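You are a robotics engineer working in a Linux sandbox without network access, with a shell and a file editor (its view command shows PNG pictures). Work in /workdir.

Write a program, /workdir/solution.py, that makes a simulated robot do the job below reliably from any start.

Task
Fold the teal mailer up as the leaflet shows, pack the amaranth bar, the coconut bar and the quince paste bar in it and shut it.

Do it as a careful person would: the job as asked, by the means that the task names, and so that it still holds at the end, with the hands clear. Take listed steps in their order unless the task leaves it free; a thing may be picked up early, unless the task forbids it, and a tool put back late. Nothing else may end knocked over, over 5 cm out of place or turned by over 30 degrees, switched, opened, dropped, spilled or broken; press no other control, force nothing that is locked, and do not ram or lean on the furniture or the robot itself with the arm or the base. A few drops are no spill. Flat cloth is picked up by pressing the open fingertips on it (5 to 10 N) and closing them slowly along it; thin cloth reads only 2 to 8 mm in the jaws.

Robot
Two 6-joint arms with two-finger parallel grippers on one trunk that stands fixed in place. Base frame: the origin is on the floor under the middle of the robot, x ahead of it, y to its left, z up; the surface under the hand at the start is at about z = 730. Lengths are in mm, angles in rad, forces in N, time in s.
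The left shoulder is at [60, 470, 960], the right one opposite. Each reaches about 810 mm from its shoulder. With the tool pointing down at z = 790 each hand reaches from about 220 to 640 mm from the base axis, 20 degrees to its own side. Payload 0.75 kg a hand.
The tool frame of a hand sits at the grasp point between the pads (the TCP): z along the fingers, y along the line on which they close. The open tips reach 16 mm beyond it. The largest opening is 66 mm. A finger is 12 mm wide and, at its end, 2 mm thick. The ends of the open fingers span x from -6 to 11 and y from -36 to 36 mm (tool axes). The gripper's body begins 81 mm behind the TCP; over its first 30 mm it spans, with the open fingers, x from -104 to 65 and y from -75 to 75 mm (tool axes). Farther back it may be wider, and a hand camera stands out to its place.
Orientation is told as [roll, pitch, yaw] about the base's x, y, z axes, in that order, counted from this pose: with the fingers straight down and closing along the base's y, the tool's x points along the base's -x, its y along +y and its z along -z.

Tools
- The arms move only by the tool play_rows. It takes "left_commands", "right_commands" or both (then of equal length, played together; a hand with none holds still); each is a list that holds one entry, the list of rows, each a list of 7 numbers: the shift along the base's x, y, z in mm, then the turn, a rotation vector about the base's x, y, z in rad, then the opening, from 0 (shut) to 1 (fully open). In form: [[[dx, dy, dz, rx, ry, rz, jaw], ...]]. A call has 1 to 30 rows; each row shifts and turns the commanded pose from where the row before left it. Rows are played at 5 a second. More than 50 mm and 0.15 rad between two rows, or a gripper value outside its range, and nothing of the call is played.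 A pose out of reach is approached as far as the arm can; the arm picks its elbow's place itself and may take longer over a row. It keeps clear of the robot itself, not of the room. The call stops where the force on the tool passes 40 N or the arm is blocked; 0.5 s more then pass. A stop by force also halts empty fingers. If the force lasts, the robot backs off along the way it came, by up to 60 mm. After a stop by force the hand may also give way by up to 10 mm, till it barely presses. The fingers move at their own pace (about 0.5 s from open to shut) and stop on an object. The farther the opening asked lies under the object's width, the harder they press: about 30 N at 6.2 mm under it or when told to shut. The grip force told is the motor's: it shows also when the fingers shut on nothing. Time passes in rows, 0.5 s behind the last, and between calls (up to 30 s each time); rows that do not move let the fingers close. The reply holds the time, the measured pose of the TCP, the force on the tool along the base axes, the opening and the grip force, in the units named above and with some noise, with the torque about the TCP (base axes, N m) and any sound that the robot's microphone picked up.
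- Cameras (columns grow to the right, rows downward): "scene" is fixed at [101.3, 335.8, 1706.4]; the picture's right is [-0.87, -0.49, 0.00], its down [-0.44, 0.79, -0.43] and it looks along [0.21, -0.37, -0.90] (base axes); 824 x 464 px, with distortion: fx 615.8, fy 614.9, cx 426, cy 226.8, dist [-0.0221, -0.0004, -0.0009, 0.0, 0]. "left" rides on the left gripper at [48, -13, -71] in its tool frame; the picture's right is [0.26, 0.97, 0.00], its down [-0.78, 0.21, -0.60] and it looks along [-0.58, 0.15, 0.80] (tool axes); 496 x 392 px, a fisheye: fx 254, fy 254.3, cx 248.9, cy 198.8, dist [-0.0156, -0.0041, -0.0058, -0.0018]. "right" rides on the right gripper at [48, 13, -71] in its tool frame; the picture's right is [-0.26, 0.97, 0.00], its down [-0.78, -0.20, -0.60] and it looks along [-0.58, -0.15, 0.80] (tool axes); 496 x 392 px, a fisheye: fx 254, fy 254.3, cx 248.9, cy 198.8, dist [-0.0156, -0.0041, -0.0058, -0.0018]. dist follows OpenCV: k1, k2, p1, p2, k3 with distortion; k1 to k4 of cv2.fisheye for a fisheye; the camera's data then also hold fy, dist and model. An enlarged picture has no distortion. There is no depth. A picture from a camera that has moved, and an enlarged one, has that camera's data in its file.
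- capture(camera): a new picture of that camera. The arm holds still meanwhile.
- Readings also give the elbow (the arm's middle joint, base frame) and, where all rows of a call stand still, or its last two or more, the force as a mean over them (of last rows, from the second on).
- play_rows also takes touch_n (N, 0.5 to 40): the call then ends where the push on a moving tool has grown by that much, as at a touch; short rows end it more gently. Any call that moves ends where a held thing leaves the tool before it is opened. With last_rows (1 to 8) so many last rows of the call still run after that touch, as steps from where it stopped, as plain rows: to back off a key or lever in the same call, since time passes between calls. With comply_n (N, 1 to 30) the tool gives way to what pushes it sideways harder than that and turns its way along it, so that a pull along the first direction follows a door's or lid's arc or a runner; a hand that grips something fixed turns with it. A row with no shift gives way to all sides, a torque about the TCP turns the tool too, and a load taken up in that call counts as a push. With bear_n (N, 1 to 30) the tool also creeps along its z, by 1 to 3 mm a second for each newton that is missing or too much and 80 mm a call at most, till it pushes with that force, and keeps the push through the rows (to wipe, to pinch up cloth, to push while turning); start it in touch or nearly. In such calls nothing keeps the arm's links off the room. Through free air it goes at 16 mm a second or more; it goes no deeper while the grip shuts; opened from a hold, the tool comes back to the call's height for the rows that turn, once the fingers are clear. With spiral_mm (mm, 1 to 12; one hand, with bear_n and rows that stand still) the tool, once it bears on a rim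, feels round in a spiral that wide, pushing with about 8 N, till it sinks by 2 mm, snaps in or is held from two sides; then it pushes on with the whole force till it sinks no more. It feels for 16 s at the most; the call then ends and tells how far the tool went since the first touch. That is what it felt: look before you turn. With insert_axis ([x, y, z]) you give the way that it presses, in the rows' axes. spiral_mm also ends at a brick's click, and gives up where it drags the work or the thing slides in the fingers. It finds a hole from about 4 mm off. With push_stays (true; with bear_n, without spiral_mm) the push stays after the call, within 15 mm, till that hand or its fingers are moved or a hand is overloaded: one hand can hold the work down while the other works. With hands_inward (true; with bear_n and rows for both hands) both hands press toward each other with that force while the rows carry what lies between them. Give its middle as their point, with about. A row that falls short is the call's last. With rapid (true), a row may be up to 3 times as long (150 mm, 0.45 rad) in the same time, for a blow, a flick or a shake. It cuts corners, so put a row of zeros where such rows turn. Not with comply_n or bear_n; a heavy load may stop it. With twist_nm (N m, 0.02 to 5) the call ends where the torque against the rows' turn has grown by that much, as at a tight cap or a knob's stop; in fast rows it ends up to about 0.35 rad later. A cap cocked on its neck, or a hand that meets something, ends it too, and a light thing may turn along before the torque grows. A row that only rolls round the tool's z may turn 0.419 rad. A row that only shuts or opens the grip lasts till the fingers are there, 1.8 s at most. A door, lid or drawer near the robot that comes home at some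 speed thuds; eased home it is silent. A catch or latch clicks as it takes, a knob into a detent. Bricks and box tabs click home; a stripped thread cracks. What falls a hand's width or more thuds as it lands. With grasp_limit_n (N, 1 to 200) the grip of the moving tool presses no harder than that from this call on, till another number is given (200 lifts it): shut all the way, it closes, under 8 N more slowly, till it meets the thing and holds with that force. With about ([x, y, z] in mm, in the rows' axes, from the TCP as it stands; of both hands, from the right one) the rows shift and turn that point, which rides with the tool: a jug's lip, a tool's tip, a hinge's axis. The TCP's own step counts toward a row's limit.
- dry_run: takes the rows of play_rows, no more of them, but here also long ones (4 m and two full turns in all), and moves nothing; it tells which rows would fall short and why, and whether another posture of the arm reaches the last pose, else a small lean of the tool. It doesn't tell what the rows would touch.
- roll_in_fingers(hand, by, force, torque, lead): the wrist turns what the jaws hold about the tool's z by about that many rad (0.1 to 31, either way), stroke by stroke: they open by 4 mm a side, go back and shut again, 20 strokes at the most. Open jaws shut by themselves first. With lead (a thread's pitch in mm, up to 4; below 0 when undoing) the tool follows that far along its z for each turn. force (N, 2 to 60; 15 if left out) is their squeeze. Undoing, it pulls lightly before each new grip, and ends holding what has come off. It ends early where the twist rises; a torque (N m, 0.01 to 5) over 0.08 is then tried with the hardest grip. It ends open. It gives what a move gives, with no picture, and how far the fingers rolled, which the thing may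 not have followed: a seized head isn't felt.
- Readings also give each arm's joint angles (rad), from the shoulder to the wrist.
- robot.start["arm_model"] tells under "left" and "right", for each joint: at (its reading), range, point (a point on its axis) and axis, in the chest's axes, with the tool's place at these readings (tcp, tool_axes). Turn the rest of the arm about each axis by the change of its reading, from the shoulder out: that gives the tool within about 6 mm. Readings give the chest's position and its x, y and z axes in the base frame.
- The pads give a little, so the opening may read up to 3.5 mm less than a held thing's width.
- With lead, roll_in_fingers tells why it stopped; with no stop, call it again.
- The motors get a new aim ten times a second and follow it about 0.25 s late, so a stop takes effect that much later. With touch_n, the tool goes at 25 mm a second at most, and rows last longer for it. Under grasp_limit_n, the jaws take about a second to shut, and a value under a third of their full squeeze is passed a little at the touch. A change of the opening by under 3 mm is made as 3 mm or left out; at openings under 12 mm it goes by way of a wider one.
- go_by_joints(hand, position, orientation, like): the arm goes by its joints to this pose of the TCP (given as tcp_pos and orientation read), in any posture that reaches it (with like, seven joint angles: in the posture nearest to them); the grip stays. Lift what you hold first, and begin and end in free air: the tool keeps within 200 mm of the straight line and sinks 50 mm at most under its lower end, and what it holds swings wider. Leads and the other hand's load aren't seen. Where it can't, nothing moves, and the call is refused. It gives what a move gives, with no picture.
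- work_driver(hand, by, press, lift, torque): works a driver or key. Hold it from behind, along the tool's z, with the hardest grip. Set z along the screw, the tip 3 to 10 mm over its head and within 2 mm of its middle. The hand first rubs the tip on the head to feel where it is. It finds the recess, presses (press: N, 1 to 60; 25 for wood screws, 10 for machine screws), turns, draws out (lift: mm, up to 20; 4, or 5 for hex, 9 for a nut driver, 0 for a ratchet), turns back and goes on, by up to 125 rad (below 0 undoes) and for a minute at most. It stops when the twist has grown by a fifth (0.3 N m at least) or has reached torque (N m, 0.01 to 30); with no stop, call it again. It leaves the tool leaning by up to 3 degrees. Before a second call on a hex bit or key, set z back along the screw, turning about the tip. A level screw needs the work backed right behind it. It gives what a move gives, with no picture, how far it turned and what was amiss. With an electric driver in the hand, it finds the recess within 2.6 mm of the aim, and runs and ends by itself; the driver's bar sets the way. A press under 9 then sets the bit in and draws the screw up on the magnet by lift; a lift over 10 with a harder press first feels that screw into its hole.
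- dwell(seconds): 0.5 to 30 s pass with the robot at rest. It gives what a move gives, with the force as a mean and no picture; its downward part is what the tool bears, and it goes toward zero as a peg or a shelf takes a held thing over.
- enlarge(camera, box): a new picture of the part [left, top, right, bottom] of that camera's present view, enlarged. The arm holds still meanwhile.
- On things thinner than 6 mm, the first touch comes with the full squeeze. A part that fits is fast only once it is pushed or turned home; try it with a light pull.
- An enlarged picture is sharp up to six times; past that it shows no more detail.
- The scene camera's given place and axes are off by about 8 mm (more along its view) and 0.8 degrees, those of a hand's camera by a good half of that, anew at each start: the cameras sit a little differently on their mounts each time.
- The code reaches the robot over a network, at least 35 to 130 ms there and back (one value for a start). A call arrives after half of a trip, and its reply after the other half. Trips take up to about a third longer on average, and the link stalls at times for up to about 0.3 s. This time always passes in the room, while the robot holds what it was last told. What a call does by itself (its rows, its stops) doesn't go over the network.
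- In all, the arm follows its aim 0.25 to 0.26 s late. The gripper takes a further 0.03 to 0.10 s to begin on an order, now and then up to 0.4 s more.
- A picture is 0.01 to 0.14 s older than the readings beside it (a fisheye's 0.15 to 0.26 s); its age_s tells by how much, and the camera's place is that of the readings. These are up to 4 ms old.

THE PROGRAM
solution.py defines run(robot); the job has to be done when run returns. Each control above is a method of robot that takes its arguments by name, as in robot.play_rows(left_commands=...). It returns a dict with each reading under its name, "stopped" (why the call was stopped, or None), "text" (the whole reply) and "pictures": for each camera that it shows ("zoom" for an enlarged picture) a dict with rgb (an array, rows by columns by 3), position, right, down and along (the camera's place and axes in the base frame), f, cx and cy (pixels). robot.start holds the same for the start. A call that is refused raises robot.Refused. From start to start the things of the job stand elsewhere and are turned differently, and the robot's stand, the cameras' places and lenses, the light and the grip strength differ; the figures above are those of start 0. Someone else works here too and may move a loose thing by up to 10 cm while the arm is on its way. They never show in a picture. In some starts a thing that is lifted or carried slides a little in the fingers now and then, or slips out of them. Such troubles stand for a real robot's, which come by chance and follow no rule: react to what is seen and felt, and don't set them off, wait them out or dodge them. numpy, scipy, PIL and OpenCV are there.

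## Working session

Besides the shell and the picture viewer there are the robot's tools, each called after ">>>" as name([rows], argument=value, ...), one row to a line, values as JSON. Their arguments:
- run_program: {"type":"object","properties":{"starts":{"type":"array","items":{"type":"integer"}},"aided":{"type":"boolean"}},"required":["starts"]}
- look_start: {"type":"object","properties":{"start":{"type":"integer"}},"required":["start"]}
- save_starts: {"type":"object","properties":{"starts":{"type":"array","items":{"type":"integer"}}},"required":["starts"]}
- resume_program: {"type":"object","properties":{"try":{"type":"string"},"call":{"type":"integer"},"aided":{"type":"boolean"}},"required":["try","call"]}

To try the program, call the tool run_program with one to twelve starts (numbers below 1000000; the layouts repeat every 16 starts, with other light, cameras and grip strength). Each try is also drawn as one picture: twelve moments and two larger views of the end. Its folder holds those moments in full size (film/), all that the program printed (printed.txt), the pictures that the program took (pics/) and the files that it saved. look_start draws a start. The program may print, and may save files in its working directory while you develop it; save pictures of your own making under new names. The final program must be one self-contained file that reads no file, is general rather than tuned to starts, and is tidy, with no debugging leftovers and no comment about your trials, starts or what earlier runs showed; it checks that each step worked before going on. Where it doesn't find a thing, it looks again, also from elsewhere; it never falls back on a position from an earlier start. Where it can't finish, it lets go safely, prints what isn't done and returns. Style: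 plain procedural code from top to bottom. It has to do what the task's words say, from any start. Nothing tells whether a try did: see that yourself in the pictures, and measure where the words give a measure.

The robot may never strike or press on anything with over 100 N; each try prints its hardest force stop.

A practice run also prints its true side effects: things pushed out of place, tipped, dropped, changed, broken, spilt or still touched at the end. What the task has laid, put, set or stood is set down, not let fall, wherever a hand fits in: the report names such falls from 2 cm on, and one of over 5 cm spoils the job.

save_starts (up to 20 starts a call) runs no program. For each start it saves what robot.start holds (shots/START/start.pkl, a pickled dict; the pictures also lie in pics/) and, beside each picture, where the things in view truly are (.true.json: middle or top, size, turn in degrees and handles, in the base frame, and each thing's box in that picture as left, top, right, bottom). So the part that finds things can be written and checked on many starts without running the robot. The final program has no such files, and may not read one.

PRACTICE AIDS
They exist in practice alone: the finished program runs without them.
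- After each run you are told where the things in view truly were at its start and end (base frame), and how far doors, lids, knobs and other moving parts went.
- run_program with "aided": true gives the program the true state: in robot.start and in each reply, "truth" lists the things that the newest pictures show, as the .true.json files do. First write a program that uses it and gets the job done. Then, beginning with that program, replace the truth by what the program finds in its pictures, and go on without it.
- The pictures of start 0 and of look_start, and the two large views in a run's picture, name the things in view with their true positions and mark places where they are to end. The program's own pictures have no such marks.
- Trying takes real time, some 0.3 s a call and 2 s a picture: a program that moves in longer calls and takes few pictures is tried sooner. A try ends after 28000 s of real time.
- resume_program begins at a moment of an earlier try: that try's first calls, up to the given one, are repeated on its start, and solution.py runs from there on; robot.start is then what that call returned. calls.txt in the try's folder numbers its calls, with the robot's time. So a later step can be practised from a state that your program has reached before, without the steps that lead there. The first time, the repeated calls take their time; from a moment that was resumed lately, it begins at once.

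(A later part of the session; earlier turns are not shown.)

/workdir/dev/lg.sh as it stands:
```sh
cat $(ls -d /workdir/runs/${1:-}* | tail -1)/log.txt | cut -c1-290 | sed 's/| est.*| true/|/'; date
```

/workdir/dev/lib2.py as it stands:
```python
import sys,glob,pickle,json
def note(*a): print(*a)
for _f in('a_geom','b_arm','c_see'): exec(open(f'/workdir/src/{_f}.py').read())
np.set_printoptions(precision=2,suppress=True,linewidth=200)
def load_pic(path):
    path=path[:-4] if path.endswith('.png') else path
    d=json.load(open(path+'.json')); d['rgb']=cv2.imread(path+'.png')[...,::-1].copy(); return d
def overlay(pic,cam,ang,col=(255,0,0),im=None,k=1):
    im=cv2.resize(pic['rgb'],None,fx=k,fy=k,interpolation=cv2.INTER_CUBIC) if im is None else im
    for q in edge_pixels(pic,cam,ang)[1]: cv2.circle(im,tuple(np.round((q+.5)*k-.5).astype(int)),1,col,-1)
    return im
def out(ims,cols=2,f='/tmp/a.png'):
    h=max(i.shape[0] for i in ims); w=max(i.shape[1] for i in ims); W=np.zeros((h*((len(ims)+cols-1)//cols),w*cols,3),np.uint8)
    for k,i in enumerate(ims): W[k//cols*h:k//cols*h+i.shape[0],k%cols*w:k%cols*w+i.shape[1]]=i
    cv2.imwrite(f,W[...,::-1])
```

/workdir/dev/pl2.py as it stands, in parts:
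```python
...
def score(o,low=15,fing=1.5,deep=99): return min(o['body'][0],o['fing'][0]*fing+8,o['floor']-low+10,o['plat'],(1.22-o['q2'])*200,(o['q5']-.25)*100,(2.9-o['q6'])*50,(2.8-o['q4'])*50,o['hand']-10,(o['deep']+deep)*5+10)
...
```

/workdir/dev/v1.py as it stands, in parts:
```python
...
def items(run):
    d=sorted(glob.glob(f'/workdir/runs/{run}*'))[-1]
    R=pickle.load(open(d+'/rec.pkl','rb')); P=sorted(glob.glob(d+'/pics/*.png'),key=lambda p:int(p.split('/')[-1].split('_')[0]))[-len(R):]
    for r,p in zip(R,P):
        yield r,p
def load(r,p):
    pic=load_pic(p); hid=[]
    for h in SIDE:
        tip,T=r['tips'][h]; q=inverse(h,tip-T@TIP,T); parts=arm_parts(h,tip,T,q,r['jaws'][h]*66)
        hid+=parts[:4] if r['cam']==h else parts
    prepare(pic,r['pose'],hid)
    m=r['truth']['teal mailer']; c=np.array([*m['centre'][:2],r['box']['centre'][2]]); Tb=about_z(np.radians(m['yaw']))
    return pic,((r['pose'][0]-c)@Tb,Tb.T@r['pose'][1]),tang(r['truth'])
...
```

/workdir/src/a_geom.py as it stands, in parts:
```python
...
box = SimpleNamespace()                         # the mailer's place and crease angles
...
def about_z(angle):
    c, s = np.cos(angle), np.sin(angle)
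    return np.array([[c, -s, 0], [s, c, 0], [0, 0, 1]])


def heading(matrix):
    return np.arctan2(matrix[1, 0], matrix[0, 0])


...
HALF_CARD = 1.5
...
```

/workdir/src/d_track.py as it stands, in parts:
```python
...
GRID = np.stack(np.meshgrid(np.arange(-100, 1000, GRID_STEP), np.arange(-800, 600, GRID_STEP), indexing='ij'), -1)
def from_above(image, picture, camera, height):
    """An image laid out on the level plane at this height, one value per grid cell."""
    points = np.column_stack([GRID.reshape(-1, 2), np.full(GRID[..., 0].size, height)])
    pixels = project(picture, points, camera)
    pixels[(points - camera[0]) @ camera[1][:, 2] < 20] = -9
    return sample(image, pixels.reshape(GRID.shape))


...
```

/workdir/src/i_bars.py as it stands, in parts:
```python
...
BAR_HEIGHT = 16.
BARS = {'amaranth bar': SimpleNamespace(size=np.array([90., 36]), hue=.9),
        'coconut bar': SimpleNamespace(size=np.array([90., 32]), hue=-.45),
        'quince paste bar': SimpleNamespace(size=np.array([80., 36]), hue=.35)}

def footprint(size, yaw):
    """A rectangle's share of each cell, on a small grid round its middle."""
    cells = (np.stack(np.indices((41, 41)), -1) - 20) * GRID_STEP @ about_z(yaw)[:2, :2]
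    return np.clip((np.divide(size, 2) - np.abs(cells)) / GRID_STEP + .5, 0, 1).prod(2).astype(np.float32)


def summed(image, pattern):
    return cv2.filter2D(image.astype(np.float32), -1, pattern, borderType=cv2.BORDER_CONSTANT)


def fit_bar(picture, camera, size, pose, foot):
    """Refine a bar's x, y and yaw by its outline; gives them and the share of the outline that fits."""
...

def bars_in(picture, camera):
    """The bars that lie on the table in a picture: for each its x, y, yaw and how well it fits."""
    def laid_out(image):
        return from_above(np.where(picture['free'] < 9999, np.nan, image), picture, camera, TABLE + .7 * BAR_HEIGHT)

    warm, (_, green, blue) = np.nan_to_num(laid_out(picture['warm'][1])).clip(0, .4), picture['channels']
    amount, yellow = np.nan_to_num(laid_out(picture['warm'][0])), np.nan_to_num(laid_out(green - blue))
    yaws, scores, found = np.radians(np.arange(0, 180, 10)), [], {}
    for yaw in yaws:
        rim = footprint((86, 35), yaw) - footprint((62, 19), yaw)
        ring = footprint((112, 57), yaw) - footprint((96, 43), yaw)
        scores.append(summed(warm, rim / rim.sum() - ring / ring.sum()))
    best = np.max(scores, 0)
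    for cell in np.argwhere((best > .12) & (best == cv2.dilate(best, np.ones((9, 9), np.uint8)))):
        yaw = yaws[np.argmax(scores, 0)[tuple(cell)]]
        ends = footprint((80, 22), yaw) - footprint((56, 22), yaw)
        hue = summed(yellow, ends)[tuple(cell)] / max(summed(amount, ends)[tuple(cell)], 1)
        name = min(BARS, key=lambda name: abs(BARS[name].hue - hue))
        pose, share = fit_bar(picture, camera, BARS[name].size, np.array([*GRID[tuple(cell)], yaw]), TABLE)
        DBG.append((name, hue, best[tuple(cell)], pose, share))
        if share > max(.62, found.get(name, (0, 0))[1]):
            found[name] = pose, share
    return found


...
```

```bash
cd /workdir; for f in harness f3 f4 f7 f14 f15 f17 f18 dry b1; do echo "### $f"; cat dev/$f.py; done
```

```text
### harness

# ---- dev harness
import builtins, pickle, traceback, copy
np.set_printoptions(precision=1, suppress=True, linewidth=220)
_log = open('log.txt', 'w'); TRUTH = {}; REC = []; LEADLOG = []
def note(*a): builtins.print(*a, file=_log, flush=True)
SHORT = {'back wall': 'back', 'front wall': 'front', 'lid': 'lid', 'tuck flap': 'tuck'}
for _h in SIDE:
    for _c, _d in (('outer wall', 'outer'), ('wall top', 'top'), ('inner wall', 'inner'), ('front ear', 'front ear'), ('back ear', 'back ear'), ('lid wing', 'wing')): SHORT[_h + ' ' + _c] = _h + ' ' + _d
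def true_angles(): return {SHORT[k[12:]]: t['now'] for k, t in TRUTH.items() if 'now' in t and k[12:] in SHORT}
class Spy:
    def __init__(s, r, n=0):
        s.r, s.n, s.start, s.Refused = r, n, r.start, r.Refused; s.keep(r.start)
    def keep(s, r):
        for t in r.get('truth') or []: TRUTH[t['name']] = t
    def __getattr__(s, k):
        def f(**kw):
            s.n += 1; r = getattr(s.r, k)(**kw); s.keep(r)
            if k in ('capture', 'enlarge'):
                cam = kw['camera']
                try: pose = world.scene_camera if cam == 'scene' else hand_camera(cam)
                except Exception: pose = None
                REC.append(dict(n=s.n, kind=k, cam=cam, pose=pose, box=copy.deepcopy(vars(box)), truth=copy.deepcopy(TRUTH), fresh=[t['name'] for t in r.get('truth') or []], tips={h: tip_pose(h) for h in SIDE}, jaws={h: arms[h].jaw for h in SIDE}))
            else:
                for l in r['text'].split('\n'):
                    if not l.startswith(('left', 'right', 'chest', 'clock', 'stops so')) and l.strip(): note('  TEXT', s.n, l[:200])
            return r
        return f
def short(a): return ' '.join(f"{''.join(w[0] for w in k.split()[:-1]).upper()}{k.split()[-1]}={v:.0f}" for k, v in a.items() if abs(v) > 1.5)
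def tell(tag=''):
    m = TRUTH.get('teal mailer')
    note(f'[{world.robot.n} t={world.reply["clock"]:.0f}]', tag, '| est', box.centre[:2], round(np.degrees(heading(box.turn)), 1), short(box.angles), *(('| true', m['centre'][:2], m['yaw'], m['tilt'], short(true_angles())) if m else ()))
def snap(tag='', use=True):
    pic = mailer_zoom(40)
    if use and TRUTH: box.angles = true_angles()
    n = watch(picture=pic); tell(f'{tag} ({n})')
def sb(hand, tag=''):
    note('  ', tag, hand[0], 'tip', in_box(tip_pose(hand)[0]), 'plan', in_box(tip_pose(hand, arms[hand].joints)[0]), 'F', np.array(world.reply[hand + '_ft_force']) @ box.turn, 'w', world.reply[hand + '_width'])
def checkpoint(name):
    w = {k: v for k, v in vars(world).items() if k not in ('robot', 'reply')}
    pickle.dump(dict(world=w, box=vars(box), arms={h: vars(a) for h, a in arms.items()}, n=world.robot.n, truth=TRUTH), open(name + '.pkl', 'wb')); note('CHECKPOINT', name, 'after call', world.robot.n, 'clock', world.reply['clock'])
def resume(robot, path):
    d = pickle.load(open('/workdir/runs/' + path + '.pkl', 'rb')); TRUTH.update(d['truth'])
    vars(world).update(d['world']); vars(box).update(d['box'])
    for h in arms: vars(arms[h]).update(d['arms'][h])
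    world.robot, world.reply = robot, robot.start; robot.n = d['n']
def run(robot):
    try: body(Spy(robot))
    except Exception: note(traceback.format_exc())
    finally: pickle.dump(REC, open('rec.pkl', 'wb')); pickle.dump(LEADLOG, open('lead.pkl', 'wb'))

import os
START = int(os.getcwd().split('start')[-1].split('_')[0])
def st(hand, tag, use=False, pic=True):
    (snap(tag, use=use) if pic else note('  ', tag)); p = in_box(tip_pose(hand)[0] + toe(arms[hand].turn, arms[hand].jaw)); note('      toe', p, 'tip', in_box(tip_pose(hand)[0]), 'plan', in_box(tip_pose(hand, arms[hand].joints)[0]), 'F', np.array(world.reply[hand + '_ft_force']) @ box.turn, 'w', world.reply[hand + '_width'])

def guard():
    m = TRUTH['teal mailer']; d = np.linalg.norm(np.array(m['centre'][:2]) - world.__dict__.setdefault('home', np.array(m['centre'][:2])))
    if d > 12 or abs(m['yaw'] + 90) > 6: raise GiveUp('box moved')
def shot(hand, tag, keys=None):
    time.sleep(.2); world.robot.capture(camera=hand); a = true_angles(); m = TRUTH['teal mailer']
    note(f'[{world.robot.n} t={world.reply["clock"]:.0f}]', tag, short({k: v for k, v in a.items() if abs(v - world.__dict__.get('told', {}).get(k, 0)) > 1.5 or k in (keys or ())}), m['centre'][:2], m['yaw'], m['tilt'], 'tip', in_box(tip_pose(hand)[0]), 'miss', (tip_pose(hand)[0] - tip_pose(hand, arms[hand].joints)[0]) @ box.turn, 'F', np.round(np.array(world.reply[hand + '_ft_force']) @ box.turn).astype(int), 'w', world.reply[hand + '_width'])
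    world.told = {k: v if abs(v - world.__dict__.get('told', {}).get(k, 0)) > 1.5 else world.__dict__.get('told', {}).get(k, 0) for k, v in a.items()}
def cheat():
    m = TRUTH['teal mailer']; box.centre = np.array([*m['centre'][:2], box.centre[2]]); box.turn = about_z(np.radians(m['yaw'])); box.angles = {k: v for k, v in true_angles().items() if abs(v) > 1.5}
### f3

def st(hand, tag):
    snap(tag, use=False); p = in_box(tip_pose(hand)[0] + toe(arms[hand].turn, arms[hand].jaw)); note('      toe', p, 'F', np.array(world.reply[hand + '_ft_force']) @ box.turn)
def body(robot):
    resume(robot, '022_start15/c1')
    stand_aside(RIGHT)
    hold(LEFT, (-10, 135), tool(32, 200, -60), 16)
    turn = tool(28, 0, 180, (8, 90)); o = toe(turn, 1); edge = np.array([30, 262.9, -1.5])
    travel(RIGHT, at(30, 272, 45) - o, turn, 1); look(RIGHT)
    out = box.turn[:, 1]
    toe_to_edge(RIGHT, at(*edge), out, 11)
    A = np.arange(8, 49, 8)
    swing(RIGHT, [on_panel('tuck', edge, {'tuck': a}) for a in A], [-11 * out + 1.5 * UP for a in A]); st(RIGHT, 'pass 1')
    move(RIGHT, on_panel('tuck', edge + (0, 16, 0), {'tuck': 40}) - o, push=0 * UP); snap('released')
    out = box.turn[:, 1]
    toe_to_edge(RIGHT, on_panel('tuck', edge), out, 4)
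    for A in (np.arange(10, 61, 10), np.arange(70, 121, 10), np.arange(130, 181, 10)):
        swing(RIGHT, [on_panel('tuck', (30, np.interp(a, [10, 50], [260, 250]), -1.5), {'tuck': a}) + 1.5 * UP * (a > 170) * 2 for a in A],
          [4 * box.turn @ [0, -np.sin(np.radians(a + 20 * (a < 70))), np.cos(np.radians(a + 20 * (a < 70)))] for a in A]); st(RIGHT, 'pass 2')
    wait(20); st(RIGHT, 'dwelt')
    A = np.arange(170, 79, -15)
    swing(RIGHT, [on_panel('tuck', (30, 252, -3), {'tuck': a}) for a in A], [0 * UP for a in A], 14); lift(RIGHT, 25); snap('tuck done')
    lift(LEFT, 40); hold(LEFT, (-15, 15), tool(28, 190, -70), 14); checkpoint('c2')
    turn = tool(25, 0, 180, (18, 90)); o = toe(turn, 1); edge = np.array([30, 211.4, -1.5])
    travel(RIGHT, at(30, 225, 75) - o, turn, 1); look(RIGHT)
    out = box.turn[:, 1]
    toe_to_edge(RIGHT, at(*edge), out, 4); st(RIGHT, 'in')
    for A in (np.arange(4, 17, 4), np.arange(20, 41, 5), np.arange(50, 81, 10), np.arange(90, 111, 10)):
        swing(RIGHT, [on_panel('lid', (30, np.interp(a, [12, 30, 60], [211, 203, 190]), -1.5), {'back': a, 'lid': 0}) for a in A],
              [-out * np.interp(a, [15, 30], [4, 1.5]) + UP * (a < 60) for a in A], 14); st(RIGHT, 'back')
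    A = np.arange(100, 39, -15)
    swing(RIGHT, [on_panel('lid', (30, 200, -4), {'back': a, 'lid': 0}) for a in A], [0 * UP for a in A], 25); snap('back done')
    checkpoint('c3')
### f4

def st(hand, tag, use=False):
    snap(tag, use=use); p = in_box(tip_pose(hand)[0] + toe(arms[hand].turn, arms[hand].jaw)); note('      toe', p, 'F', np.array(world.reply[hand + '_ft_force']) @ box.turn)
def body(robot):
    resume(robot, '026_start15/c2')
    lift(LEFT, 40); hold(LEFT, (-25, -10), tool(25, 180, -30), 14)
    turn = tool(25, 0, 180, (18, 90)); o = toe(turn, 1); edge = np.array([30, 211.4, -1.5])
    travel(RIGHT, at(30, 225, 75) - o, turn, 1); look(RIGHT)
    prise(RIGHT, 'back', 'lid', edge, 38, 4, 1); st(RIGHT, 'prised', True); look(RIGHT)
    out = box.turn[:, 1]; a0 = box.angles['back']; l0 = box.angles['lid']
    p0 = behind(RIGHT, 'lid', edge, {}, 18)[0]
    move(RIGHT, p0 + 14 * out - o, step=14); st(RIGHT, 'ready')
    for A in (np.arange(a0, 25, 5), np.arange(30, 51, 10), np.arange(60, 71, 10)):
        W = [behind(RIGHT, 'lid', edge, {'back': a, 'lid': l0 + min(10, a - a0)}, 18) for a in A]
        swing(RIGHT, [w[0] for w in W], [1.5 * w[1] for w in W], 14); st(RIGHT, 'back')
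    W = [behind(RIGHT, 'lid', edge, {'back': a}, 18) for a in (60, 50, 42)]
    swing(RIGHT, [w[0] for w in W], [0 * w[1] for w in W], 25); lift(RIGHT, 50); lift(LEFT, 70); st(RIGHT, 'back done', True)
    checkpoint('c3')
    stand_aside()
    slide_to(380, -60, [(-178, 30), (178, 30), (-113, 30), (113, 30)])
    stand_aside(); snap('S2'); checkpoint('c4')
    hold(LEFT, (-25, 35), tool(28, 165, -30), 16)
    turn = tool(8, 0, 0, (14, -90)); o = toe(turn, 1); edge = np.array([42, -110.1, -1.5])
    travel(RIGHT, at(42, -120, 45) - o, turn, 1); look(RIGHT)
    prise(RIGHT, 'front', 'front', edge, 48, 11); st(RIGHT, 'prised', True)
    out = -box.turn[:, 1]
    toe_to_edge(RIGHT, on_panel('front', edge), out, 4)
    for A in (np.arange(10, 61, 10), np.arange(70, 121, 10), np.arange(130, 181, 10)):
        rows = []
        for a in A:
            turn = tool(8, 0, 0, (np.interp(a, [60, 170], [14, 24]), -90))
            p, n = behind(RIGHT, 'front', edge, {'front': a}, 12)
            rows += rows_to(RIGHT, p + 3 * UP * (a > 170) - toe(turn, 1), turn, push=4 * n, step=9)
        play({RIGHT: rows}); st(RIGHT, 'front')
    wait(3)
    W = [behind(RIGHT, 'front', edge + (0, 0, -2), {'front': a}, 10) for a in np.arange(170, 69, -15)]
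    swing(RIGHT, [w[0] for w in W], [0 * w[1] for w in W], 14); lift(RIGHT, 40); st(RIGHT, 'front done', True)
    checkpoint('c5')
### f7

def fold_ear(hand, end, top=148, seconds=10):
    name, turn = f'{hand} {end} ear', tool(hand, 44, -20, -48)
    spot = own(hand, 118, 85.5 if end == 'back' else -85.5)
    first = box.angles.get(name, 0)
    travel(hand, touching(name, spot, {}, turn, 8) - 60 * turn[:, 2], turn, 0); look(hand)
    place_tip(hand, touching(name, spot, {}, turn, 8), tries=1)
    move(hand, *[touching(name, spot, {name: e}, turn) for e in np.linspace(first, top, 8)], step=9); st(hand, name)
    wait(seconds)
    move(hand, *[touching(name, spot, {name: e}, turn, 3) for e in (125, 100, 75)], step=12); draw_back(hand, 70); st(hand, name + ' off', True)
def body(robot):
    resume(robot, '030_start15/c5')
    turn = tool(RIGHT, 38, 0, 0, (8, 90)); o = toe(turn, 1); edge = np.array([15, 211.4, -1.5])
    a0 = box.angles['back']; l0 = box.angles['lid']; out = box.turn[:, 1]
    p0 = behind(RIGHT, 'lid', edge, {}, 18)[0]
    travel(RIGHT, at(110, 60, 190), turn, 1)
    travel(RIGHT, p0 + 8 * out - 85 * turn[:, 2] - o, turn, 1); look(RIGHT)
    p0 = behind(RIGHT, 'lid', edge, {}, 18)[0]
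    place_tip(RIGHT, p0 + 8 * out - o, tries=1)
    for A in (np.arange(a0, 91, 8), np.arange(98, 147, 8)):
        W = [behind(RIGHT, 'lid', edge, {'back': a, 'lid': l0 + min(10, (a - a0) / 3)}, np.interp(a, [25, 70], [16, 26])) for a in A]
        swing(RIGHT, [w[0] for w in W], [1.5 * w[1] for w in W], 14); st(RIGHT, 'back')
    wait(30); wait(10); st(RIGHT, 'dwelt')
    W = [behind(RIGHT, 'lid', edge + (0, 0, -2), {'back': a}, 20) for a in np.arange(143, 78, -12)]
    swing(RIGHT, [w[0] for w in W], [0 * w[1] for w in W], 20); lift(RIGHT, 60); st(RIGHT, 'back done', True)
    stand_aside(RIGHT); lift(LEFT, 90)
    checkpoint('c6')
    for hand in (RIGHT, LEFT):
        hold(OTHER[hand], (42, -8), tool(OTHER[hand], 22, -18, 90), 16)
        fold_ear(hand, 'back'); fold_ear(hand, 'front')
        draw_back(OTHER[hand], 95)
    checkpoint('c7')
### f14
def body(robot):
    resume(robot, '032_start15/c6')
    for hand in (RIGHT, LEFT):
        grip_front(OTHER[hand]); move(OTHER[hand], push=-12 * UP); look(OTHER[hand])
        fold_ear(hand, 'back'); box.angles['back'] = 72; fold_ear(hand, 'front'); guard()
        box.angles['back'] = 70
        if hand == RIGHT: travel(RIGHT, at(190, -40, 150), tool(RIGHT, 37, 0, 180)); let_go_front(LEFT)
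    nudge_back(LEFT); checkpoint('c7')
    raise_side(LEFT, 9); guard(); checkpoint('c8')
    roll_side(LEFT); guard(); checkpoint('c9')
    let_go_front(RIGHT); travel(RIGHT, at(220, -27, 160), tool(RIGHT, 10, 0, 90), .6)
    grip_front(LEFT); carry(LEFT, 385, 25); shot(LEFT, 'carried'); move(LEFT, push=-12 * UP); look(LEFT); vars(world).pop("home", 0); shot(LEFT, 'pressed'); guard(); checkpoint('c11')
    raise_side(RIGHT, 9); guard(); checkpoint('c12')
    roll_side(RIGHT); checkpoint('c13')
    snap('end')
### f15
def body(robot):
    resume(robot, '052_start15/c13'); set_jaw(LEFT, 0, grasp_limit_n=30)
    fold_wing(RIGHT); guard(); checkpoint('c14')
    if true_angles()['right wing'] < 70: return
    travel(RIGHT, at(190, -60, 150), tool(RIGHT, 50, 0, 120)); let_go_front(LEFT)
    grip_front(RIGHT); move(RIGHT, push=-12 * UP)
    vars(world).pop('home'); guard(); fold_wing(LEFT); guard(); checkpoint('c15')
    let_go_front(RIGHT)
    turn = tool(RIGHT, 40, 0, -90)
    travel(RIGHT, at(175, -20, 130), turn, 0); travel(RIGHT, at(125, 10, 110), turn, 0); look(RIGHT); place_tip(RIGHT, at(82, 10, 68)); touch_down(RIGHT, at(81, 10, 61), 10); shot(RIGHT, 'top held')
    hand = LEFT; turn = tool(hand, 38, 0, 0, (8, 90))
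    def place(angle, gap=0): return touching('lid', own(hand, 10, 195), {'lid': angle}, turn, gap)
    travel(hand, at(*own(hand, 190, 70, 170)), turn, 0)
    travel(hand, place(-8, 8) - 45 * turn[:, 2], turn); place_tip(hand, place(-8, 8), tries=1)
    for A in ((10, 25, 40), (50, 56), (62, 68), (75, 82), (90,)):
        move(hand, *[place(a) for a in A], step=7); shot(hand, f'lid {A[-1]}'); guard()
    for f in (6, 12, 20):
        move(hand, push=-f * UP); shot(hand, f'press {f}')
    wait(10); move(hand, push=0 * UP); lift(hand, 8); shot(hand, 'off 8'); lift(hand, 20); shot(hand, 'off 28'); draw_back(hand, 90); shot(hand, 'off'); snap('', False)
    wait(20); shot(hand, 'later'); checkpoint('c16')
### f17
def body(robot):
    resume(robot, '054_start15/c15'); set_jaw(RIGHT, 0, grasp_limit_n=30)
    let_go_front(RIGHT)
    turn = tool(RIGHT, 40, 0, -90)
    travel(RIGHT, at(175, -20, 130), turn, 0); travel(RIGHT, at(125, 10, 110), turn, 0); look(RIGHT); place_tip(RIGHT, at(82, 10, 68)); touch_down(RIGHT, at(81, 10, 61), 10); shot(RIGHT, 'top held')
    hand = LEFT; turn = tool(hand, 38, 0, 0, (8, 90))
    def place(angle, gap=0): return touching('lid', own(hand, 25, 190), {'lid': angle}, turn, gap)
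    travel(hand, at(*own(hand, 190, 70, 170)), turn, 0)
    travel(hand, place(-8, 8) - 45 * turn[:, 2], turn); place_tip(hand, place(-8, 8), tries=1)
    move(hand, *[place(a) for a in (10, 25, 40, 55)], step=10); shot(hand, 'lid 55')
    move(hand, *[place(a, 4) for a in (40, 25)], step=12); draw_back(hand, 45); box.angles['lid'] = 32; shot(hand, 'off')
    def astride(lid, tuck, wider=0):
        angles = {'lid': lid, 'tuck': tuck}
        back, front = on_panel('lid', own(hand, 10, 176, -HALF_CARD), angles), on_panel('tuck', own(hand, 10, 235, -HALF_CARD), angles)
        span = (back - front) @ box.turn
        return back - (back - front) / 2 * (1 + wider / np.linalg.norm(span)), tool(hand, 4, 0, 0, (np.degrees(np.arctan2(span[2], span[1])), -90)), (np.linalg.norm(span) + wider) / OPENING
    tip, turn, jaw = astride(30, 100, 8)
    travel(hand, tip - 55 * turn[:, 2], turn, jaw); look(hand, {'lid': 8}); checkpoint('c16')
    place_tip(hand, *astride(box.angles['lid'], 100, 8), tries=1); shot(hand, 'astride')
    for A in (((42, 108), (50, 116)), ((58, 117),), ((66, 117),), ((70, 108, 10), (78, 100, 18)), ((90, 90, 14),)):
        play({hand: [r for a in A for r in rows_to(hand, *astride(*a), step=5)]}); shot(hand, f'lid {A[-1]}'); shot(RIGHT, ''); guard()
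        if true_angles()['lid'] < A[-1][0] - 12: return
    for f in (6, 12, 20):
        move(hand, push=-f * UP); shot(hand, f'press {f}')
    wait(3); move(hand, push=0 * UP); lift(hand, 8); shot(hand, 'off 8'); lift(hand, 20); shot(hand, 'off 28'); draw_back(hand, 90); shot(hand, 'off'); shot(RIGHT, '')
    wait(10); shot(hand, 'later'); checkpoint('c17')
### f18
def body(robot):
    begin(robot); survey(); tell('survey')
    for y in (130, 220):
        travel(LEFT, np.array([440., y, 985]), leaning(0, 0, 90), 1); hand_view(LEFT)
    travel(LEFT, np.array([400., 140, 985]), leaning(15, 140, 140), 1); hand_view(LEFT)
    for name in ('coconut bar', 'amaranth bar', 'quince paste bar'):
        t = TRUTH[name]; c = np.array(t['centre']); best = None
        for lean in (0, 12, 24, 36, 48):
            for toward in (t['yaw'], t['yaw'] + 180):
                turn = leaning(lean, toward, toward)
                if best is None and np.cos(np.radians(toward - 145)) >= 0 and in_easy_reach(LEFT, c, turn) and in_easy_reach(LEFT, c - 90 * turn[:, 2], turn): best = lean, turn
        note(name, c, t['yaw'], best and best[0])
        if best: travel(LEFT, c - 90 * best[1][:, 2], best[1]); hand_view(LEFT)
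    checkpoint('c0')
### dry
# offline walk through solution.py: reach, joint ranges and clearances (panels as in box.angles)
import os,sys,io,re
os.makedirs('/tmp/dry_start15',exist_ok=True); os.chdir('/tmp/dry_start15')
exec(open('/workdir/solution.py').read())
EXPECT=eval(sys.argv[1]) if len(sys.argv)>1 else {}
_s=open('/workdir/dev/pl.py').read(); _g={'np':np,'SIDE':SIDE}
exec(_s[_s.index('def boxes'):_s.index('def _pp')],_g); exec(_s[_s.index('def hand_pts'):_s.index('def tcp')],_g)
_s=open('/workdir/dev/pl2.py').read(); _g.update(PANELS=PANELS,inside=inside,panel_frames=panel_frames); exec(_s[_s.index('def _pp():'):_s.index('def T(')],_g)
ROWS=[]; _row=row_to
def row_to(hand,joints,jaw,push):
    ROWS.append((hand,joints,jaw)); return _row(hand,joints,jaw,push)
def read_joints(h): return arms[h].joints
def read_pose(h): return forward(h,arms[h].joints)
def learn_leads(h): pass
def resync(h): pass
def play(rows,**o):
    P,L=_g['cloud'](box.angles); P=P@box.turn.T+box.centre
    for h in rows:
        R=[r for r in ROWS if r[0]==h]; b=f=(99,''); hh=fl=pl=99
        for _,q,jaw in R:
            tip,T=tip_pose(h,q); p=tip-T@TIP; Q=(P-p)@T; d=_g['body_d'](h,Q)-1.5; i,j=np.unravel_index(d.argmin(),d.shape)
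            b=min(b,(round(d.min()),_g['BN'][j]+'/'+_g['NAMES'][L[i]])); d=np.minimum(_g['fing_d'](Q,jaw*66,1),_g['fing_d'](Q,jaw*66,-1))-1.5
            f=min(f,(round(d.min()),_g['NAMES'][L[d.argmin()]])); H=_g['hand_pts'](h,jaw*66)@T.T+p; fl=min(fl,round(H[:-48,2].min()-730)); pl=min(pl,round(np.maximum(H[:,0]-182,H[:,2]-836).min()))
            o2=OTHER[h]; t2,T2=tip_pose(o2,arms[o2].joints); Q=(H-(t2-T2@TIP))@T2; w=arms[o2].jaw*66
            hh=min(hh,round(min(_g['body_d'](o2,Q).min(),_g['fing_d'](Q,w,1).min(),_g['fing_d'](Q,w,-1).min())))
        if not R: continue
        q=np.array([r[1] for r in R]); who='>'.join(fr.name for fr in traceback.extract_stack()[3:-1] if fr.name not in('travel_both','move','<listcomp>'))
        bad=b[0]<8 or hh<12 or pl<15 or fl<20 or q[:,4].min()<.28 or np.abs(q[:,[3,5]]).max()>2.75 or q[:,4].max()>2.1 or (f[0]<5 and ('travel' in who or 'lift' in who))
        if bad or '-v' in sys.argv: builtins.print(h[0],who,len(R),'body',b,'fing',f,'hand',hh,'low',fl,'plat',pl,'q2 %.2f q3 %.2f q5 %.2f q4 %.1f q6 %.1f'%(q[:,1].max(),q[:,2].min(),q[:,4].min(),np.abs(q[:,3]).max(),np.abs(q[:,5]).max()))
    ROWS.clear(); return True
def look(*a,**k): return True
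def wait(s): pass
def st(hand,tag,use=False,pic=True):
    if tag=='plunge': box.angles.update({hand+' outer':90,hand+' top':90,hand+' inner':70})
    box.angles={**box.angles,**EXPECT.get(tag,{})}; builtins.print('--',tag)
def snap(tag='',use=True): st(None,tag)
def guard(): world.home=0
def true_angles(): return box.angles
def sb(*a): pass
def shot(h,tag,keys=None): st(h,tag)
def note(*a): pass
def checkpoint(n): pass
class Fake: start={'clock':0,'text':'','stopped':None,'left_width':9,'right_width':9}; Refused=Exception; capture=lambda *a,**k:0
body(Fake())
### b1
exec(open('/workdir/dev/v1.py').read().split("if __name__")[0])
exec(open('/workdir/src/d_track.py').read()); exec(open('/workdir/src/i_bars.py').read()); DBG=[]
def recs(n,run='056'):
    d=f'/workdir/runs/{run}_start{n}'; R=pickle.load(open(d+'/rec.pkl','rb')); P=sorted(glob.glob(d+'/pics/*.png'))[-len(R):]
    return [(r,p) for r,p in zip(R,P) if r['n']>18]
if __name__=='__main__':
  ims=[]
  for n in (0,1,2,3,5,7,8,9,10,11,13,14):
    M=[]; line=''
    for k,(r,p) in enumerate(recs(n)):
        pic,_,_=load(r,p); DBG.clear(); TABLE=r['box']['centre'][2]-1.5; F=bars_in(pic,r['pose']); m=r['truth']['teal mailer']
        dA=heading(r['box']['turn'])-np.radians(m['yaw']); line+=' |'
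        for name,hue,sc,pose,share in DBG:
            t=r['truth'][name]; c=about_z(dA)[:2,:2]@(np.array(t['centre'][:2])-m['centre'][:2])+r['box']['centre'][:2]
            e=np.linalg.norm(pose[:2]-c); ea=(np.degrees(pose[2]-dA)-t['yaw']+90)%180-90
            if e<15: line+=f' {name[0]}{hue:.1f}/{share*10:.0f}:{e:.0f},{ea:.0f}'
            elif share>.4: line+=f' FALSE {name[0]}{hue:.1f}/{sc:.2f}/{share:.2f}'
        if k<3: M.append(bare_table(pic,r['pose']))
    print(n,line)
    M=np.nanmean(M,0); im=np.where(np.isnan(M),.3,M)[::-1,::-1][45:215,50:250]; ims.append(cv2.resize(np.dstack([im*255]*3).astype(np.uint8),None,fx=2,fy=2,interpolation=0))
  out(ims,4)
```

```bash
cd /workdir; python3 - <<'E'
s=open('src/i_bars.py').read()
i=s.index('def bars_in')
s=s[:i]+'''def laid_out(image, picture, camera, height):
    return from_above(np.where(picture['free'] < 9999, np.nan, image).astype(np.float32), picture, camera, height)


def bare_table(picture, camera):
    """Per cell: 1 where the picture shows the bare table or the mailer, 0 where something else, nan where nothing."""
    channels = np.array(picture['channels'])
    bright = np.log(channels.mean(0) + 30)
    even = cv2.morphologyEx(bright, cv2.MORPH_GRADIENT, np.ones((3, 3))) < .13
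    grey = np.ptp(channels, axis=0) < .14 * (channels.max(0) + 25)
    return laid_out((even & grey) | (picture['teal'][1] > .2), picture, camera, table_height())


def bars_in(picture, camera):
    """The bars that lie on the table in a picture: for each its x, y, yaw and how well it fits."""
    _, green, blue = picture['channels']
    amount, warm, yellow = (np.nan_to_num(laid_out(image, picture, camera, table_height() + .7 * BAR_HEIGHT))
                            for image in (*picture['warm'], green - blue))
    cluttered = np.nan_to_num(1 - bare_table(picture, camera), nan=.4)
    yaws, scores, found = np.radians(np.arange(0, 180, 10)), [], {}
    for yaw in yaws:
        rim = footprint((86, 35), yaw) - footprint((62, 19), yaw)
        ring = footprint((112, 57), yaw) - footprint((96, 43), yaw)
        scores.append(summed(warm.clip(0, .4), rim / rim.sum() - ring / ring.sum()))
    best = np.max(scores, 0)
    for cell in map(tuple, np.argwhere((best > .12) & (best == cv2.dilate(best, np.ones((9, 9), np.uint8))))):
        yaw = yaws[np.argmax([score[cell] for score in scores])]
        ends, around = footprint((80, 22), yaw) - footprint((56, 22), yaw), footprint((135, 85), yaw) - footprint((115, 65), yaw)
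        clutter = summed(cluttered, around / around.sum())[cell]
        hue = summed(yellow, ends)[cell] / max(summed(amount, ends)[cell], 1)
        name = min(BARS, key=lambda name: abs(BARS[name].hue - hue))
        pose, share = fit_bar(picture, camera, BARS[name].size, np.array([*GRID[cell], yaw]), table_height())
        DBG.append((name, hue, best[cell], pose, share, clutter))
        if share > max(.62, found.get(name, (0, 0))[1]):
            found[name] = pose, share
    return found
'''
s=s.replace('def footprint','def table_height():\n    return box.centre[2] - HALF_CARD\n\n\ndef footprint')
open('src/i_bars.py','w').write(s)
E
cat > dev/b1.py <<'E'
exec(open('/workdir/dev/v1.py').read().split("if __name__")[0])
exec(open('/workdir/src/d_track.py').read()); exec(open('/workdir/src/i_bars.py').read()); DBG=[]
def recs(n,run='056'):
    d=f'/workdir/runs/{run}_start{n}'; R=pickle.load(open(d+'/rec.pkl','rb')); P=sorted(glob.glob(d+'/pics/*.png'))[-len(R):]
    return [(r,p) for r,p in zip(R,P) if r['n']>18]
if __name__=='__main__':
  T=[];Fa=[]
  for n in (0,1,2,3,5,7,8,9,10,11,13,14):
    for k,(r,p) in enumerate(recs(n)):
        pic,_,_=load(r,p); DBG.clear(); box.centre=r['box']['centre']; F=bars_in(pic,r['pose']); m=r['truth']['teal mailer']
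        dA=heading(r['box']['turn'])-np.radians(m['yaw'])
        for name,hue,sc,pose,share,cl in DBG:
            t=r['truth'][name]; c=about_z(dA)[:2,:2]@(np.array(t['centre'][:2])-m['centre'][:2])+r['box']['centre'][:2]
            e=np.linalg.norm(pose[:2]-c); (T if e<15 else Fa).append((n,k,sc,share,cl,np.linalg.norm(pose[:2]-r['pose'][0][:2]),hue,'acq'.index(name[0]),*pose[:2]))
  pickle.dump((T,Fa),open('/tmp/tf.pkl','wb'))
E
time python3 dev/b1.py; python3 - <<'E'
import pickle,numpy as np
np.set_printoptions(precision=2,suppress=True,linewidth=200)
T,F=map(np.array,pickle.load(open('/tmp/tf.pkl','rb')))
print(len(T),len(F))
for nm,A in(('T',T[T[:,3]>.62]),('F',F[F[:,3]>.62])):
    print(nm,len(A)); print(np.percentile(A[:,2:6],[0,5,25,50,75,95,100],axis=0).T)
print(F[(F[:,3]>.62)&(F[:,4]<.45)])
print(T[(T[:,3]>.62)&(T[:,4]>.4)])
E
```

```text
170 3846
T 154
[[  0.13   0.18   0.24   0.29   0.32   0.35   0.37]
 [  0.68   0.74   0.95   1.     1.     1.     1.  ]
 [  0.     0.     0.     0.03   0.11   0.25   0.47]
 [ 15.79  40.21  87.   138.02 199.52 300.22 349.85]]
F 41
[[   0.12    0.12    0.13    0.14    0.16    0.19    0.24]
 [   0.65    0.65    0.65    0.71    0.74    0.82    0.85]
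 [   0.12    0.25    0.5     0.7     0.77    0.83    0.92]
 [ 113.16  174.99  516.26  696.    750.56  866.86 1032.56]]
[[   0.      2.      0.12    0.79    0.12  127.18    0.59    2.    463.41  225.58]
 [   0.      3.      0.12    0.65    0.41  833.48    0.44    2.    537.55 -538.21]
 [   5.      4.      0.24    0.65    0.2  1032.56    0.5     2.    937.41 -702.74]
 [   8.      1.      0.16    0.68    0.25  113.16    1.14    0.    538.52  253.  ]
 [   8.      1.      0.19    0.68    0.39  174.99    0.93    0.    600.44  252.59]
 [   9.      1.      0.18    0.74    0.39 1006.89   -0.08    1.    268.66 -728.55]
 [  13.      4.      0.15    0.71    0.41  292.36    0.44    2.    650.66  246.06]
 [  13.      4.      0.12    0.71    0.45  360.25    0.44    2.    731.35  244.36]
 [  14.      4.      0.17    0.65    0.28  516.26    0.49    2.    190.03 -373.43]]
[[ 10.     3.     0.18   0.91   0.47 286.48   0.2    2.   632.65  75.94]]
real	2m12.674s
user	2m11.633s
sys	0m0.177s
```

```bash
cd /workdir; python3 - <<'E'
s=open('src/i_bars.py').read()
i=s.index('def bars_in')
s=s[:i]+'''def bars_in(picture, camera):
    """The bars that lie on the table in a picture: for each its x, y and yaw, and a mark (about 1.2 for a clear view)."""
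    _, green, blue = picture['channels']
    amount, warm, yellow = (np.nan_to_num(laid_out(image, picture, camera, table_height() + .7 * BAR_HEIGHT))
                            for image in (*picture['warm'], green - blue))
    cluttered = np.nan_to_num(1 - bare_table(picture, camera), nan=.4)
    yaws, scores, found = np.radians(np.arange(0, 180, 10)), [], {}
    for yaw in yaws:
        rim = footprint((86, 35), yaw) - footprint((62, 19), yaw)
        ring = footprint((112, 57), yaw) - footprint((96, 43), yaw)
        around = footprint((135, 85), yaw) - footprint((115, 65), yaw)
        scores.append(summed(warm.clip(0, .4), rim / rim.sum() - ring / ring.sum()) - .2 * summed(cluttered, around / around.sum()))
    best = np.max(scores, 0) * (np.linalg.norm(GRID - camera[0][:2], axis=2) < 380)
    for cell in map(tuple, np.argwhere((best > .08) & (best == cv2.dilate(best, np.ones((13, 13), np.uint8))))):
        yaw = yaws[np.argmax([score[cell] for score in scores])]
        ends = footprint((80, 22), yaw) - footprint((56, 22), yaw)
        hue = summed(yellow, ends)[cell] / max(summed(amount, ends)[cell], 1)
        name = min(BARS, key=lambda name: abs(BARS[name].hue - hue))
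        pose, share = fit_bar(picture, camera, BARS[name].size, np.array([*GRID[cell], yaw]), table_height())
        DBG.append((name, hue, best[cell], pose, share, 0))
        if share + best[cell] > found.get(name, (0, .8))[1]:
            found[name] = pose, share + best[cell]
    return found
'''
open('src/i_bars.py','w').write(s)
E
cat > dev/b1.py <<'E'
exec(open('/workdir/dev/v1.py').read().split("if __name__")[0])
exec(open('/workdir/src/d_track.py').read()); exec(open('/workdir/src/i_bars.py').read()); DBG=[]
def recs(n,run='056'):
    d=f'/workdir/runs/{run}_start{n}'; R=pickle.load(open(d+'/rec.pkl','rb')); P=sorted(glob.glob(d+'/pics/*.png'))[-len(R):]
    return [(r,p) for r,p in zip(R,P) if r['n']>18]
if __name__=='__main__':
  ALL={}
  for n in (0,1,2,3,5,7,8,9,10,11,13,14):
    line=''; M=[]
    for k,(r,p) in enumerate(recs(n)):
        pic,_,_=load(r,p); DBG.clear(); box.centre=r['box']['centre']; F=bars_in(pic,r['pose']); m=r['truth']['teal mailer']
        dA=heading(r['box']['turn'])-np.radians(m['yaw']); line+='|'
        if k<2: M.append(bare_table(pic,r['pose']))
        for name,(pose,mark) in F.items():
            t=r['truth'][name]; c=about_z(dA)[:2,:2]@(np.array(t['centre'][:2])-m['centre'][:2])+r['box']['centre'][:2]
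            e=np.linalg.norm(pose[:2]-c); line+=f"{name[0] if e<15 else '!'+name[0].upper()}{mark*10:.0f} "
    M=np.nanmean(M,0); ALL[n]=M; ys=GRID[0,:,1]
    print(n,line,'edge',[int(ys[(M[int((x+100)/4)]>.9)&(ys<330)].max()) for x in (280,353,500,600)])
  pickle.dump(ALL,open('/tmp/maps.pkl','wb'))
E
time python3 dev/b1.py 2>/dev/null
```

```text
0 |q13 |c13 q13 a10 |q13 a10 |c12 q12 a9 |a11 |q13 a9  edge [276, 276, 276, 276]
1 |c13 a13 q14 |a13 q13 |a13 q13 |c13 q11 |a12 q12 |q13  edge [244, 184, 268, 184]
2 |c14 a13 q13 |c14 a13 q10 |a12 q12 |c13 a10 q12 |a13 q12  edge [248, 236, 232, 232]
3 |c13 a9 q13 |c13 a13 q13 |a11 q13 |c13 |c10 a13 q10 |q13  edge [244, 292, 296, 236]
5 |c13 q11 a12 |c13 q14 a12 |q14 a10 |c12 |a13 |q13 a8  edge [256, 240, 236, 236]
7 |c13 a13 q13 |c9 a13 q13 |a10 q13 |c13 |a12 q13 |q13  edge [248, 240, 240, 244]
8 |c13 a12 q13 |c14 a12 q11 |q12 |c13 a10 |a11  edge [244, 232, 328, 328]
9 |c13 a13 q13 |c12 a12 |c13 a12 q12 |c11 a12 q12 |a12 q13  edge [248, 180, 296, 184]
10 |c13 a13 q13 |c13 a12 |c12 a12 q12 |c12 |a13 q10  edge [252, 184, 280, 176]
11 |c13 a13 q13 |c14 a13 q8 |a13 q13 |c11 a12 q12 |a14 q12 |a10 q13  edge [248, 232, 284, 224]
13 |c14 q12 a13 |q13 a13 |q11 a13 |c13 q13 |q12 a12 |q12 a9  edge [240, 232, 224, 224]
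14 |c13 a12 q13 |c8 q10 |a9 q13 |c13 a10 |c11 a13 |q13  edge [248, 180, 280, 176]
real	0m30.207s
user	0m29.920s
sys	0m0.117s
```

```bash
cd /workdir; cat dev/f13.py dev/f12.py; ls runs | tail -40 | tr '\n' ' '; sh dev/lg.sh 052 | cut -c1-230 | tail -60
```

```text
def shot(hand, tag):
    time.sleep(.2); world.robot.capture(camera=hand); a = true_angles()
    note(tag, {k[5:]: round(a[k], 1) for k in (hand + ' outer', hand + ' top', hand + ' inner', hand + ' front ear', hand + ' back ear')}, TRUTH['teal mailer']['centre'][:2], TRUTH['teal mailer']['yaw'], 'grip', world.reply.get(hand + '_gripper_force')); st(hand, '', pic=False)
def rolled(hand, outer, roll):
    return {hand + ' outer': outer, hand + ' top': .4 * roll, hand + ' inner': .6 * roll}
def roll(hand):
    inner, y, s = hand + ' inner', -16, SIDE[hand]
    spot = own(hand, 172, y); o0 = box.angles[hand + ' outer']; r0 = box.angles[hand + ' top'] + box.angles[inner]
    def pose(outer, r, gap=0, jaw=.42):
        turn = tool(hand, 20, 0, 90, (10, -90))
        return touching(inner, spot, rolled(hand, outer, r), turn, gap, (s,)) - s * turn[:, 1] * jaw * OPENING / 2, turn, jaw
    def astride(x, z, width, lean):
        turn = tool(hand, lean, 0, 90, (10, -90))
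        return at(*own(hand, x, y, z)) - s * turn[:, 1] * width / 2, turn, width / OPENING
    tip, turn, jaw = pose(o0, r0, 12)
    travel(hand, tip + 45 * UP + 22 * box.turn @ own(hand, 1, 0), turn, jaw); look(hand)
    place_tip(hand, *pose(o0, r0, 12), tries=1)
    play({hand: [row for p in [((o0 + 88) / 2, r0 + 5), (86, r0 + 12)] for row in rows_to(hand, *pose(*p), step=7)]}, grasp_limit_n=20); shot(hand, 'landed')
    for tag, part in (('near', [(71, 72, 28, 20, 5)]), ('plunge 0', [(70, 61, 28, 20, 9)]), ('plunge 1', [(70, 49, 24, 14, 9)]), ('plunge 2', [(70, 36, 19, 6, 7)]), ('plunge 3', [(72, 24, 15, 0, 5)])):
        play({hand: [row for *p, f in part for row in rows_to(hand, *astride(*p), push=-f * UP, step=4)]}); shot(hand, tag)
    play({hand: rows_to(hand, at(*own(hand, 80, y, 19)), jaw=.1, step=3) + rows_to(hand, jaw=0) * 5}); shot(hand, 'pinched')
    checkpoint('c9')
    move(hand, push=-22 * UP); shot(hand, 'down')
    move(hand, push=0 * UP)
    play({hand: rows_to(hand, jaw=.4) * 4}); shot(hand, 'open')
def peek(hand, p, tag):
    if 'fish' not in vars(world): world.fish = world.robot.capture(camera=hand)['pictures'][hand]
    u, v = project(world.fish, p, hand_camera(hand))[0]
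    time.sleep(.2)
    world.robot.enlarge(camera=hand, box=[float(u - 55), float(v - 44), float(u + 55), float(v + 44)])
    a = true_angles(); A = {k: a[k] for k in (hand + ' outer', hand + ' top', hand + ' inner')}
    note(tag, list(A.values()), 'tab', np.round(in_box(on_panel(hand + ' inner', own(hand, 209.2, 0), A)), 2).tolist(), 'grip', world.reply.get(hand + '_gripper_force')); st(hand, '', pic=False)
def body(robot):
    resume(robot, '044_start15/c9'); hand = LEFT; y = -16; P = at(*own(hand, 72, 0, 3))
    move(RIGHT, push=-15 * UP)
    play({hand: rows_to(hand, jaw=.45, push=0 * UP) + rows_to(hand) * 2})
    move(hand, at(*own(hand, 71, y - 8, 16)), step=4); peek(hand, P, 'low')
    play({hand: rows_to(hand, at(*own(hand, 76, y - 8, 16)), jaw=.25, step=2)}); peek(hand, P, 'half')
    play({hand: rows_to(hand, at(*own(hand, 79, y - 8, 15)), jaw=0, step=2) + rows_to(hand) * 6}, grasp_limit_n=5); peek(hand, P, 'pinch 5')
    for g in (7, 10, 14, 20, 30):
        play({hand: rows_to(hand, push=-g * .7 * UP) + rows_to(hand) * 6}, grasp_limit_n=g); peek(hand, P, f'pinch {g}')
    move(hand, push=-28 * UP); peek(hand, P, 'down 28')
    move(hand, push=0 * UP)
    play({hand: rows_to(hand, jaw=.4) * 4}); peek(hand, P, 'open'); checkpoint('c10')
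def shot(hand, tag):
    time.sleep(.2); world.robot.capture(camera=hand); a = true_angles()
    note(tag, {k[5:]: round(a[k], 1) for k in (hand + ' outer', hand + ' top', hand + ' inner', hand + ' front ear', hand + ' back ear')}, TRUTH['teal mailer']['centre'][:2], TRUTH['teal mailer']['yaw'], 'grip', world.reply.get(hand + '_gripper_force')); st(hand, '', pic=False)
def rolled(hand, outer, roll):
    return {hand + ' outer': outer, hand + ' top': .4 * roll, hand + ' inner': .6 * roll}
def roll(hand):
    inner, y, s = hand + ' inner', -16, SIDE[hand]
    spot = own(hand, 172, y); o0 = box.angles[hand + ' outer']; r0 = box.angles[hand + ' top'] + box.angles[inner]
    def pose(outer, r, gap=0, jaw=.42):
        turn = tool(hand, 20, 0, 90, (10, -90))
        return touching(inner, spot, rolled(hand, outer, r), turn, gap, (s,)) - s * turn[:, 1] * jaw * OPENING / 2, turn, jaw
    def astride(x, z, width, lean):
        turn = tool(hand, lean, 0, 90, (10, -90))
        return at(*own(hand, x, y, z)) - s * turn[:, 1] * width / 2, turn, width / OPENING
    tip, turn, jaw = pose(o0, r0, 12)
    travel(hand, tip + 45 * UP + 22 * box.turn @ own(hand, 1, 0), turn, jaw); look(hand)
    place_tip(hand, *pose(o0, r0, 12), tries=1)
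    play({hand: [row for p in [((o0 + 88) / 2, r0 + 5), (86, r0 + 12)] for row in rows_to(hand, *pose(*p), step=7)]}, grasp_limit_n=20); shot(hand, 'landed')
    for tag, part in (('near', [(71, 72, 28, 20, 5)]), ('plunge 0', [(70, 61, 28, 20, 9)]), ('plunge 1', [(70, 49, 24, 14, 9)]), ('plunge 2', [(70, 36, 19, 6, 7)]), ('plunge 3', [(72, 24, 15, 0, 5)])):
        play({hand: [row for *p, f in part for row in rows_to(hand, *astride(*p), push=-f * UP, step=4)]}); shot(hand, tag)
    play({hand: rows_to(hand, at(*own(hand, 80, y, 19)), jaw=.1, step=3) + rows_to(hand, jaw=0) * 5}); shot(hand, 'pinched')
    checkpoint('c9')
    move(hand, push=-22 * UP); shot(hand, 'down')
    move(hand, push=0 * UP)
    play({hand: rows_to(hand, jaw=.4) * 4}); shot(hand, 'open')
def body(robot):
    resume(robot, '041_start15/c8')
    roll(LEFT)
028_start15 029_start15 030_start15 031_start15 032_start15 033_start15 034_start15 035_start15 036_start15 037_start15 038_start15 039_start15 040_start15 041_start15 042_start15 043_start15 044_start15 045_start15 046_start15 047_start15 048_start15 049_start15 050_start15 051_start15 052_start15 053_start15 054_start15 055_start15 056_start0 056_start1 056_start10 056_start11 056_start13 056_start14 056_start2 056_start3 056_start5 056_start7 056_start8 056_start9 [318 t=626] resynced RFear=90 Router=90 Rinner=108 Rtop=70 RBear=90 [377.0, 37.0] -89.0 0 tip [ 78.6 -18.9  12.9] miss [0. 0. 0.] F [ 1 -1  0] w 12.9
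[319 t=626] resynced  [377.0, 37.0] -89.0 0 tip [-24.3 -57.6  44.7] miss [0.  0.1 0.1] F [-1 -2 -1] w 2.6
-0.5, 0.0]
right_wrist_torque: [0.15, -0.09, 0.03]
right_width: 12.9
right_gripper_force: 0.2
right_joint angles: [1.026, 0.784, 0.0, 1.405, -0.187, 0.848, -2.009]
right_elbow: [190.9, -253.0, 1131.2]
chest position: [-0.1, -0.0, 960.0]
chest axes: [[1.0, 0.0, 0.0], [0.0, 1.0, 0.0], [0.0, 0.0, 1.0]]
[321 t=628] pressing  [377.0, 37.0] -89.0 0 tip [-24.3 -57.7  44.4] miss [ 0.1  0.  -0.2] F [ 3  2 17] w 2.6
[323 t=630] raised Rinner=105 Rtop=75 [377.0, 37.0] -89.0 1 tip [ 80.  -20.2  17.1] miss [ 0.  -0.2 -0.9] F [-6  3 -3] w 12.9
      89.8 74.8 105.4
[327 t=635] 14 0 14  [376.0, 36.0] -90.0 0 tip [ 79.  -22.7  16.9] miss [-1.  -2.7 -1.1] F [-9  2 11] w 8.5
      89.8 75.8 104.5
[331 t=639] 14 0 22 Rinner=101 Rtop=80 [376.0, 36.0] -90.0 0 tip [ 79.3 -23.1  16.1] miss [-0.7 -3.1 -1.9] F [-13   5  17] w 8.5
      89.7 79.6 100.8
[335 t=645] left wall Rinner=99 [376.0, 37.0] -89.0 1 tip [111.  -44.1 120.2] miss [1.  0.9 0.2] F [-5  3 -1] w 26.6
CHECKPOINT c13 after call 335 clock 644.9
[336 t=645] free  [376.0, 37.0] -89.0 1 tip [111.  -44.1 120.2] miss [1.  0.9 0.2] F [-5  3 -1] w 26.6
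      89.6 80.1 99.1
look right 24 [2.2 1.1 1.7] moved [4.5 5.1 2. ] offset [0.4 0.1 0. ]
  TEXT 342 heard: click
[343 t=666] wing 90 Rtop=81 front=91 Rwing=35 [376.0, 38.0] -89.0 4 tip [83.2 28.1 96.2] miss [ 7.7 12.9  3.9] F [7 2 3] w 0.0
[345 t=668] wing top lid=13 Rwing=43 [383.0, 47.0] -83.0 3 tip [48.9 58.5 97.5] miss [11.8 13.8 -0.1] F [14  0  4] w 0.0
[349 t=687] right wing lid=9 back=91 Rwing=23 [372.0, 36.0] -93.0 3 tip [142.2   3.8 133.3] miss [-1.1 -0.4  2.7] F [-3  3 -3] w 0.0
CHECKPOINT c14 after call 349 clock 687.2
look right 27 [2.4 0.6 2.3] moved [ 3.9 -7.6  0.7] offset [0.4 0.1 0. ]
[359 t=702] gripped Rwing=21 [375.0, 34.0] -90.0 1 tip [ 29.2 -58.6  44.6] miss [-1.2  0.8 -0.9] F [ 3 -1  4] w 2.6
look left 10 [4.6 1.3 2.1] moved [-1.3 -0.9 -0.4] offset [0.  0.  6.4]
[365 t=713] wing 90 Lwing=56 Rwing=20 [374.0, 33.0] -90.0 5 tip [-81.6  25.8  96.5] miss [-6.1 10.5  4.2] F [-7  3 -2] w 0.0
[367 t=716] wing top Lwing=43 [378.0, 19.0] -97.0 3 tip [-47.1  55.6  97.7] miss [-10.1  11.    0.1] F [-13  -1   4] w 0.0
[371 t=735] left wing Lwing=26 Rwing=14 [364.0, 29.0] -87.0 2 tip [-141.4    3.2  130.6] miss [1.1 1.  2.1] F [ 2  3 -4] w 0.0
Traceback (most recent call last):
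  File "solution.py", line 1129, in run
    try: body(Spy(robot))
         ~~~~^^^^^^^^^^^^
  File "solution.py", line 1162, in body
    vars(world).pop('home'); guard(); fold_wing(LEFT); guard(); checkpoint('c15')
                                                       ~~~~~^^
  File "solution.py", line 1140, in guard
    if d > 12 or abs(m['yaw'] + 90) > 6: raise GiveUp('box moved')
                                         ^^^^^^^^^^^^^^^^^^^^^^^^^
<run_path>.GiveUp: box moved

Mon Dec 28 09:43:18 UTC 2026
```

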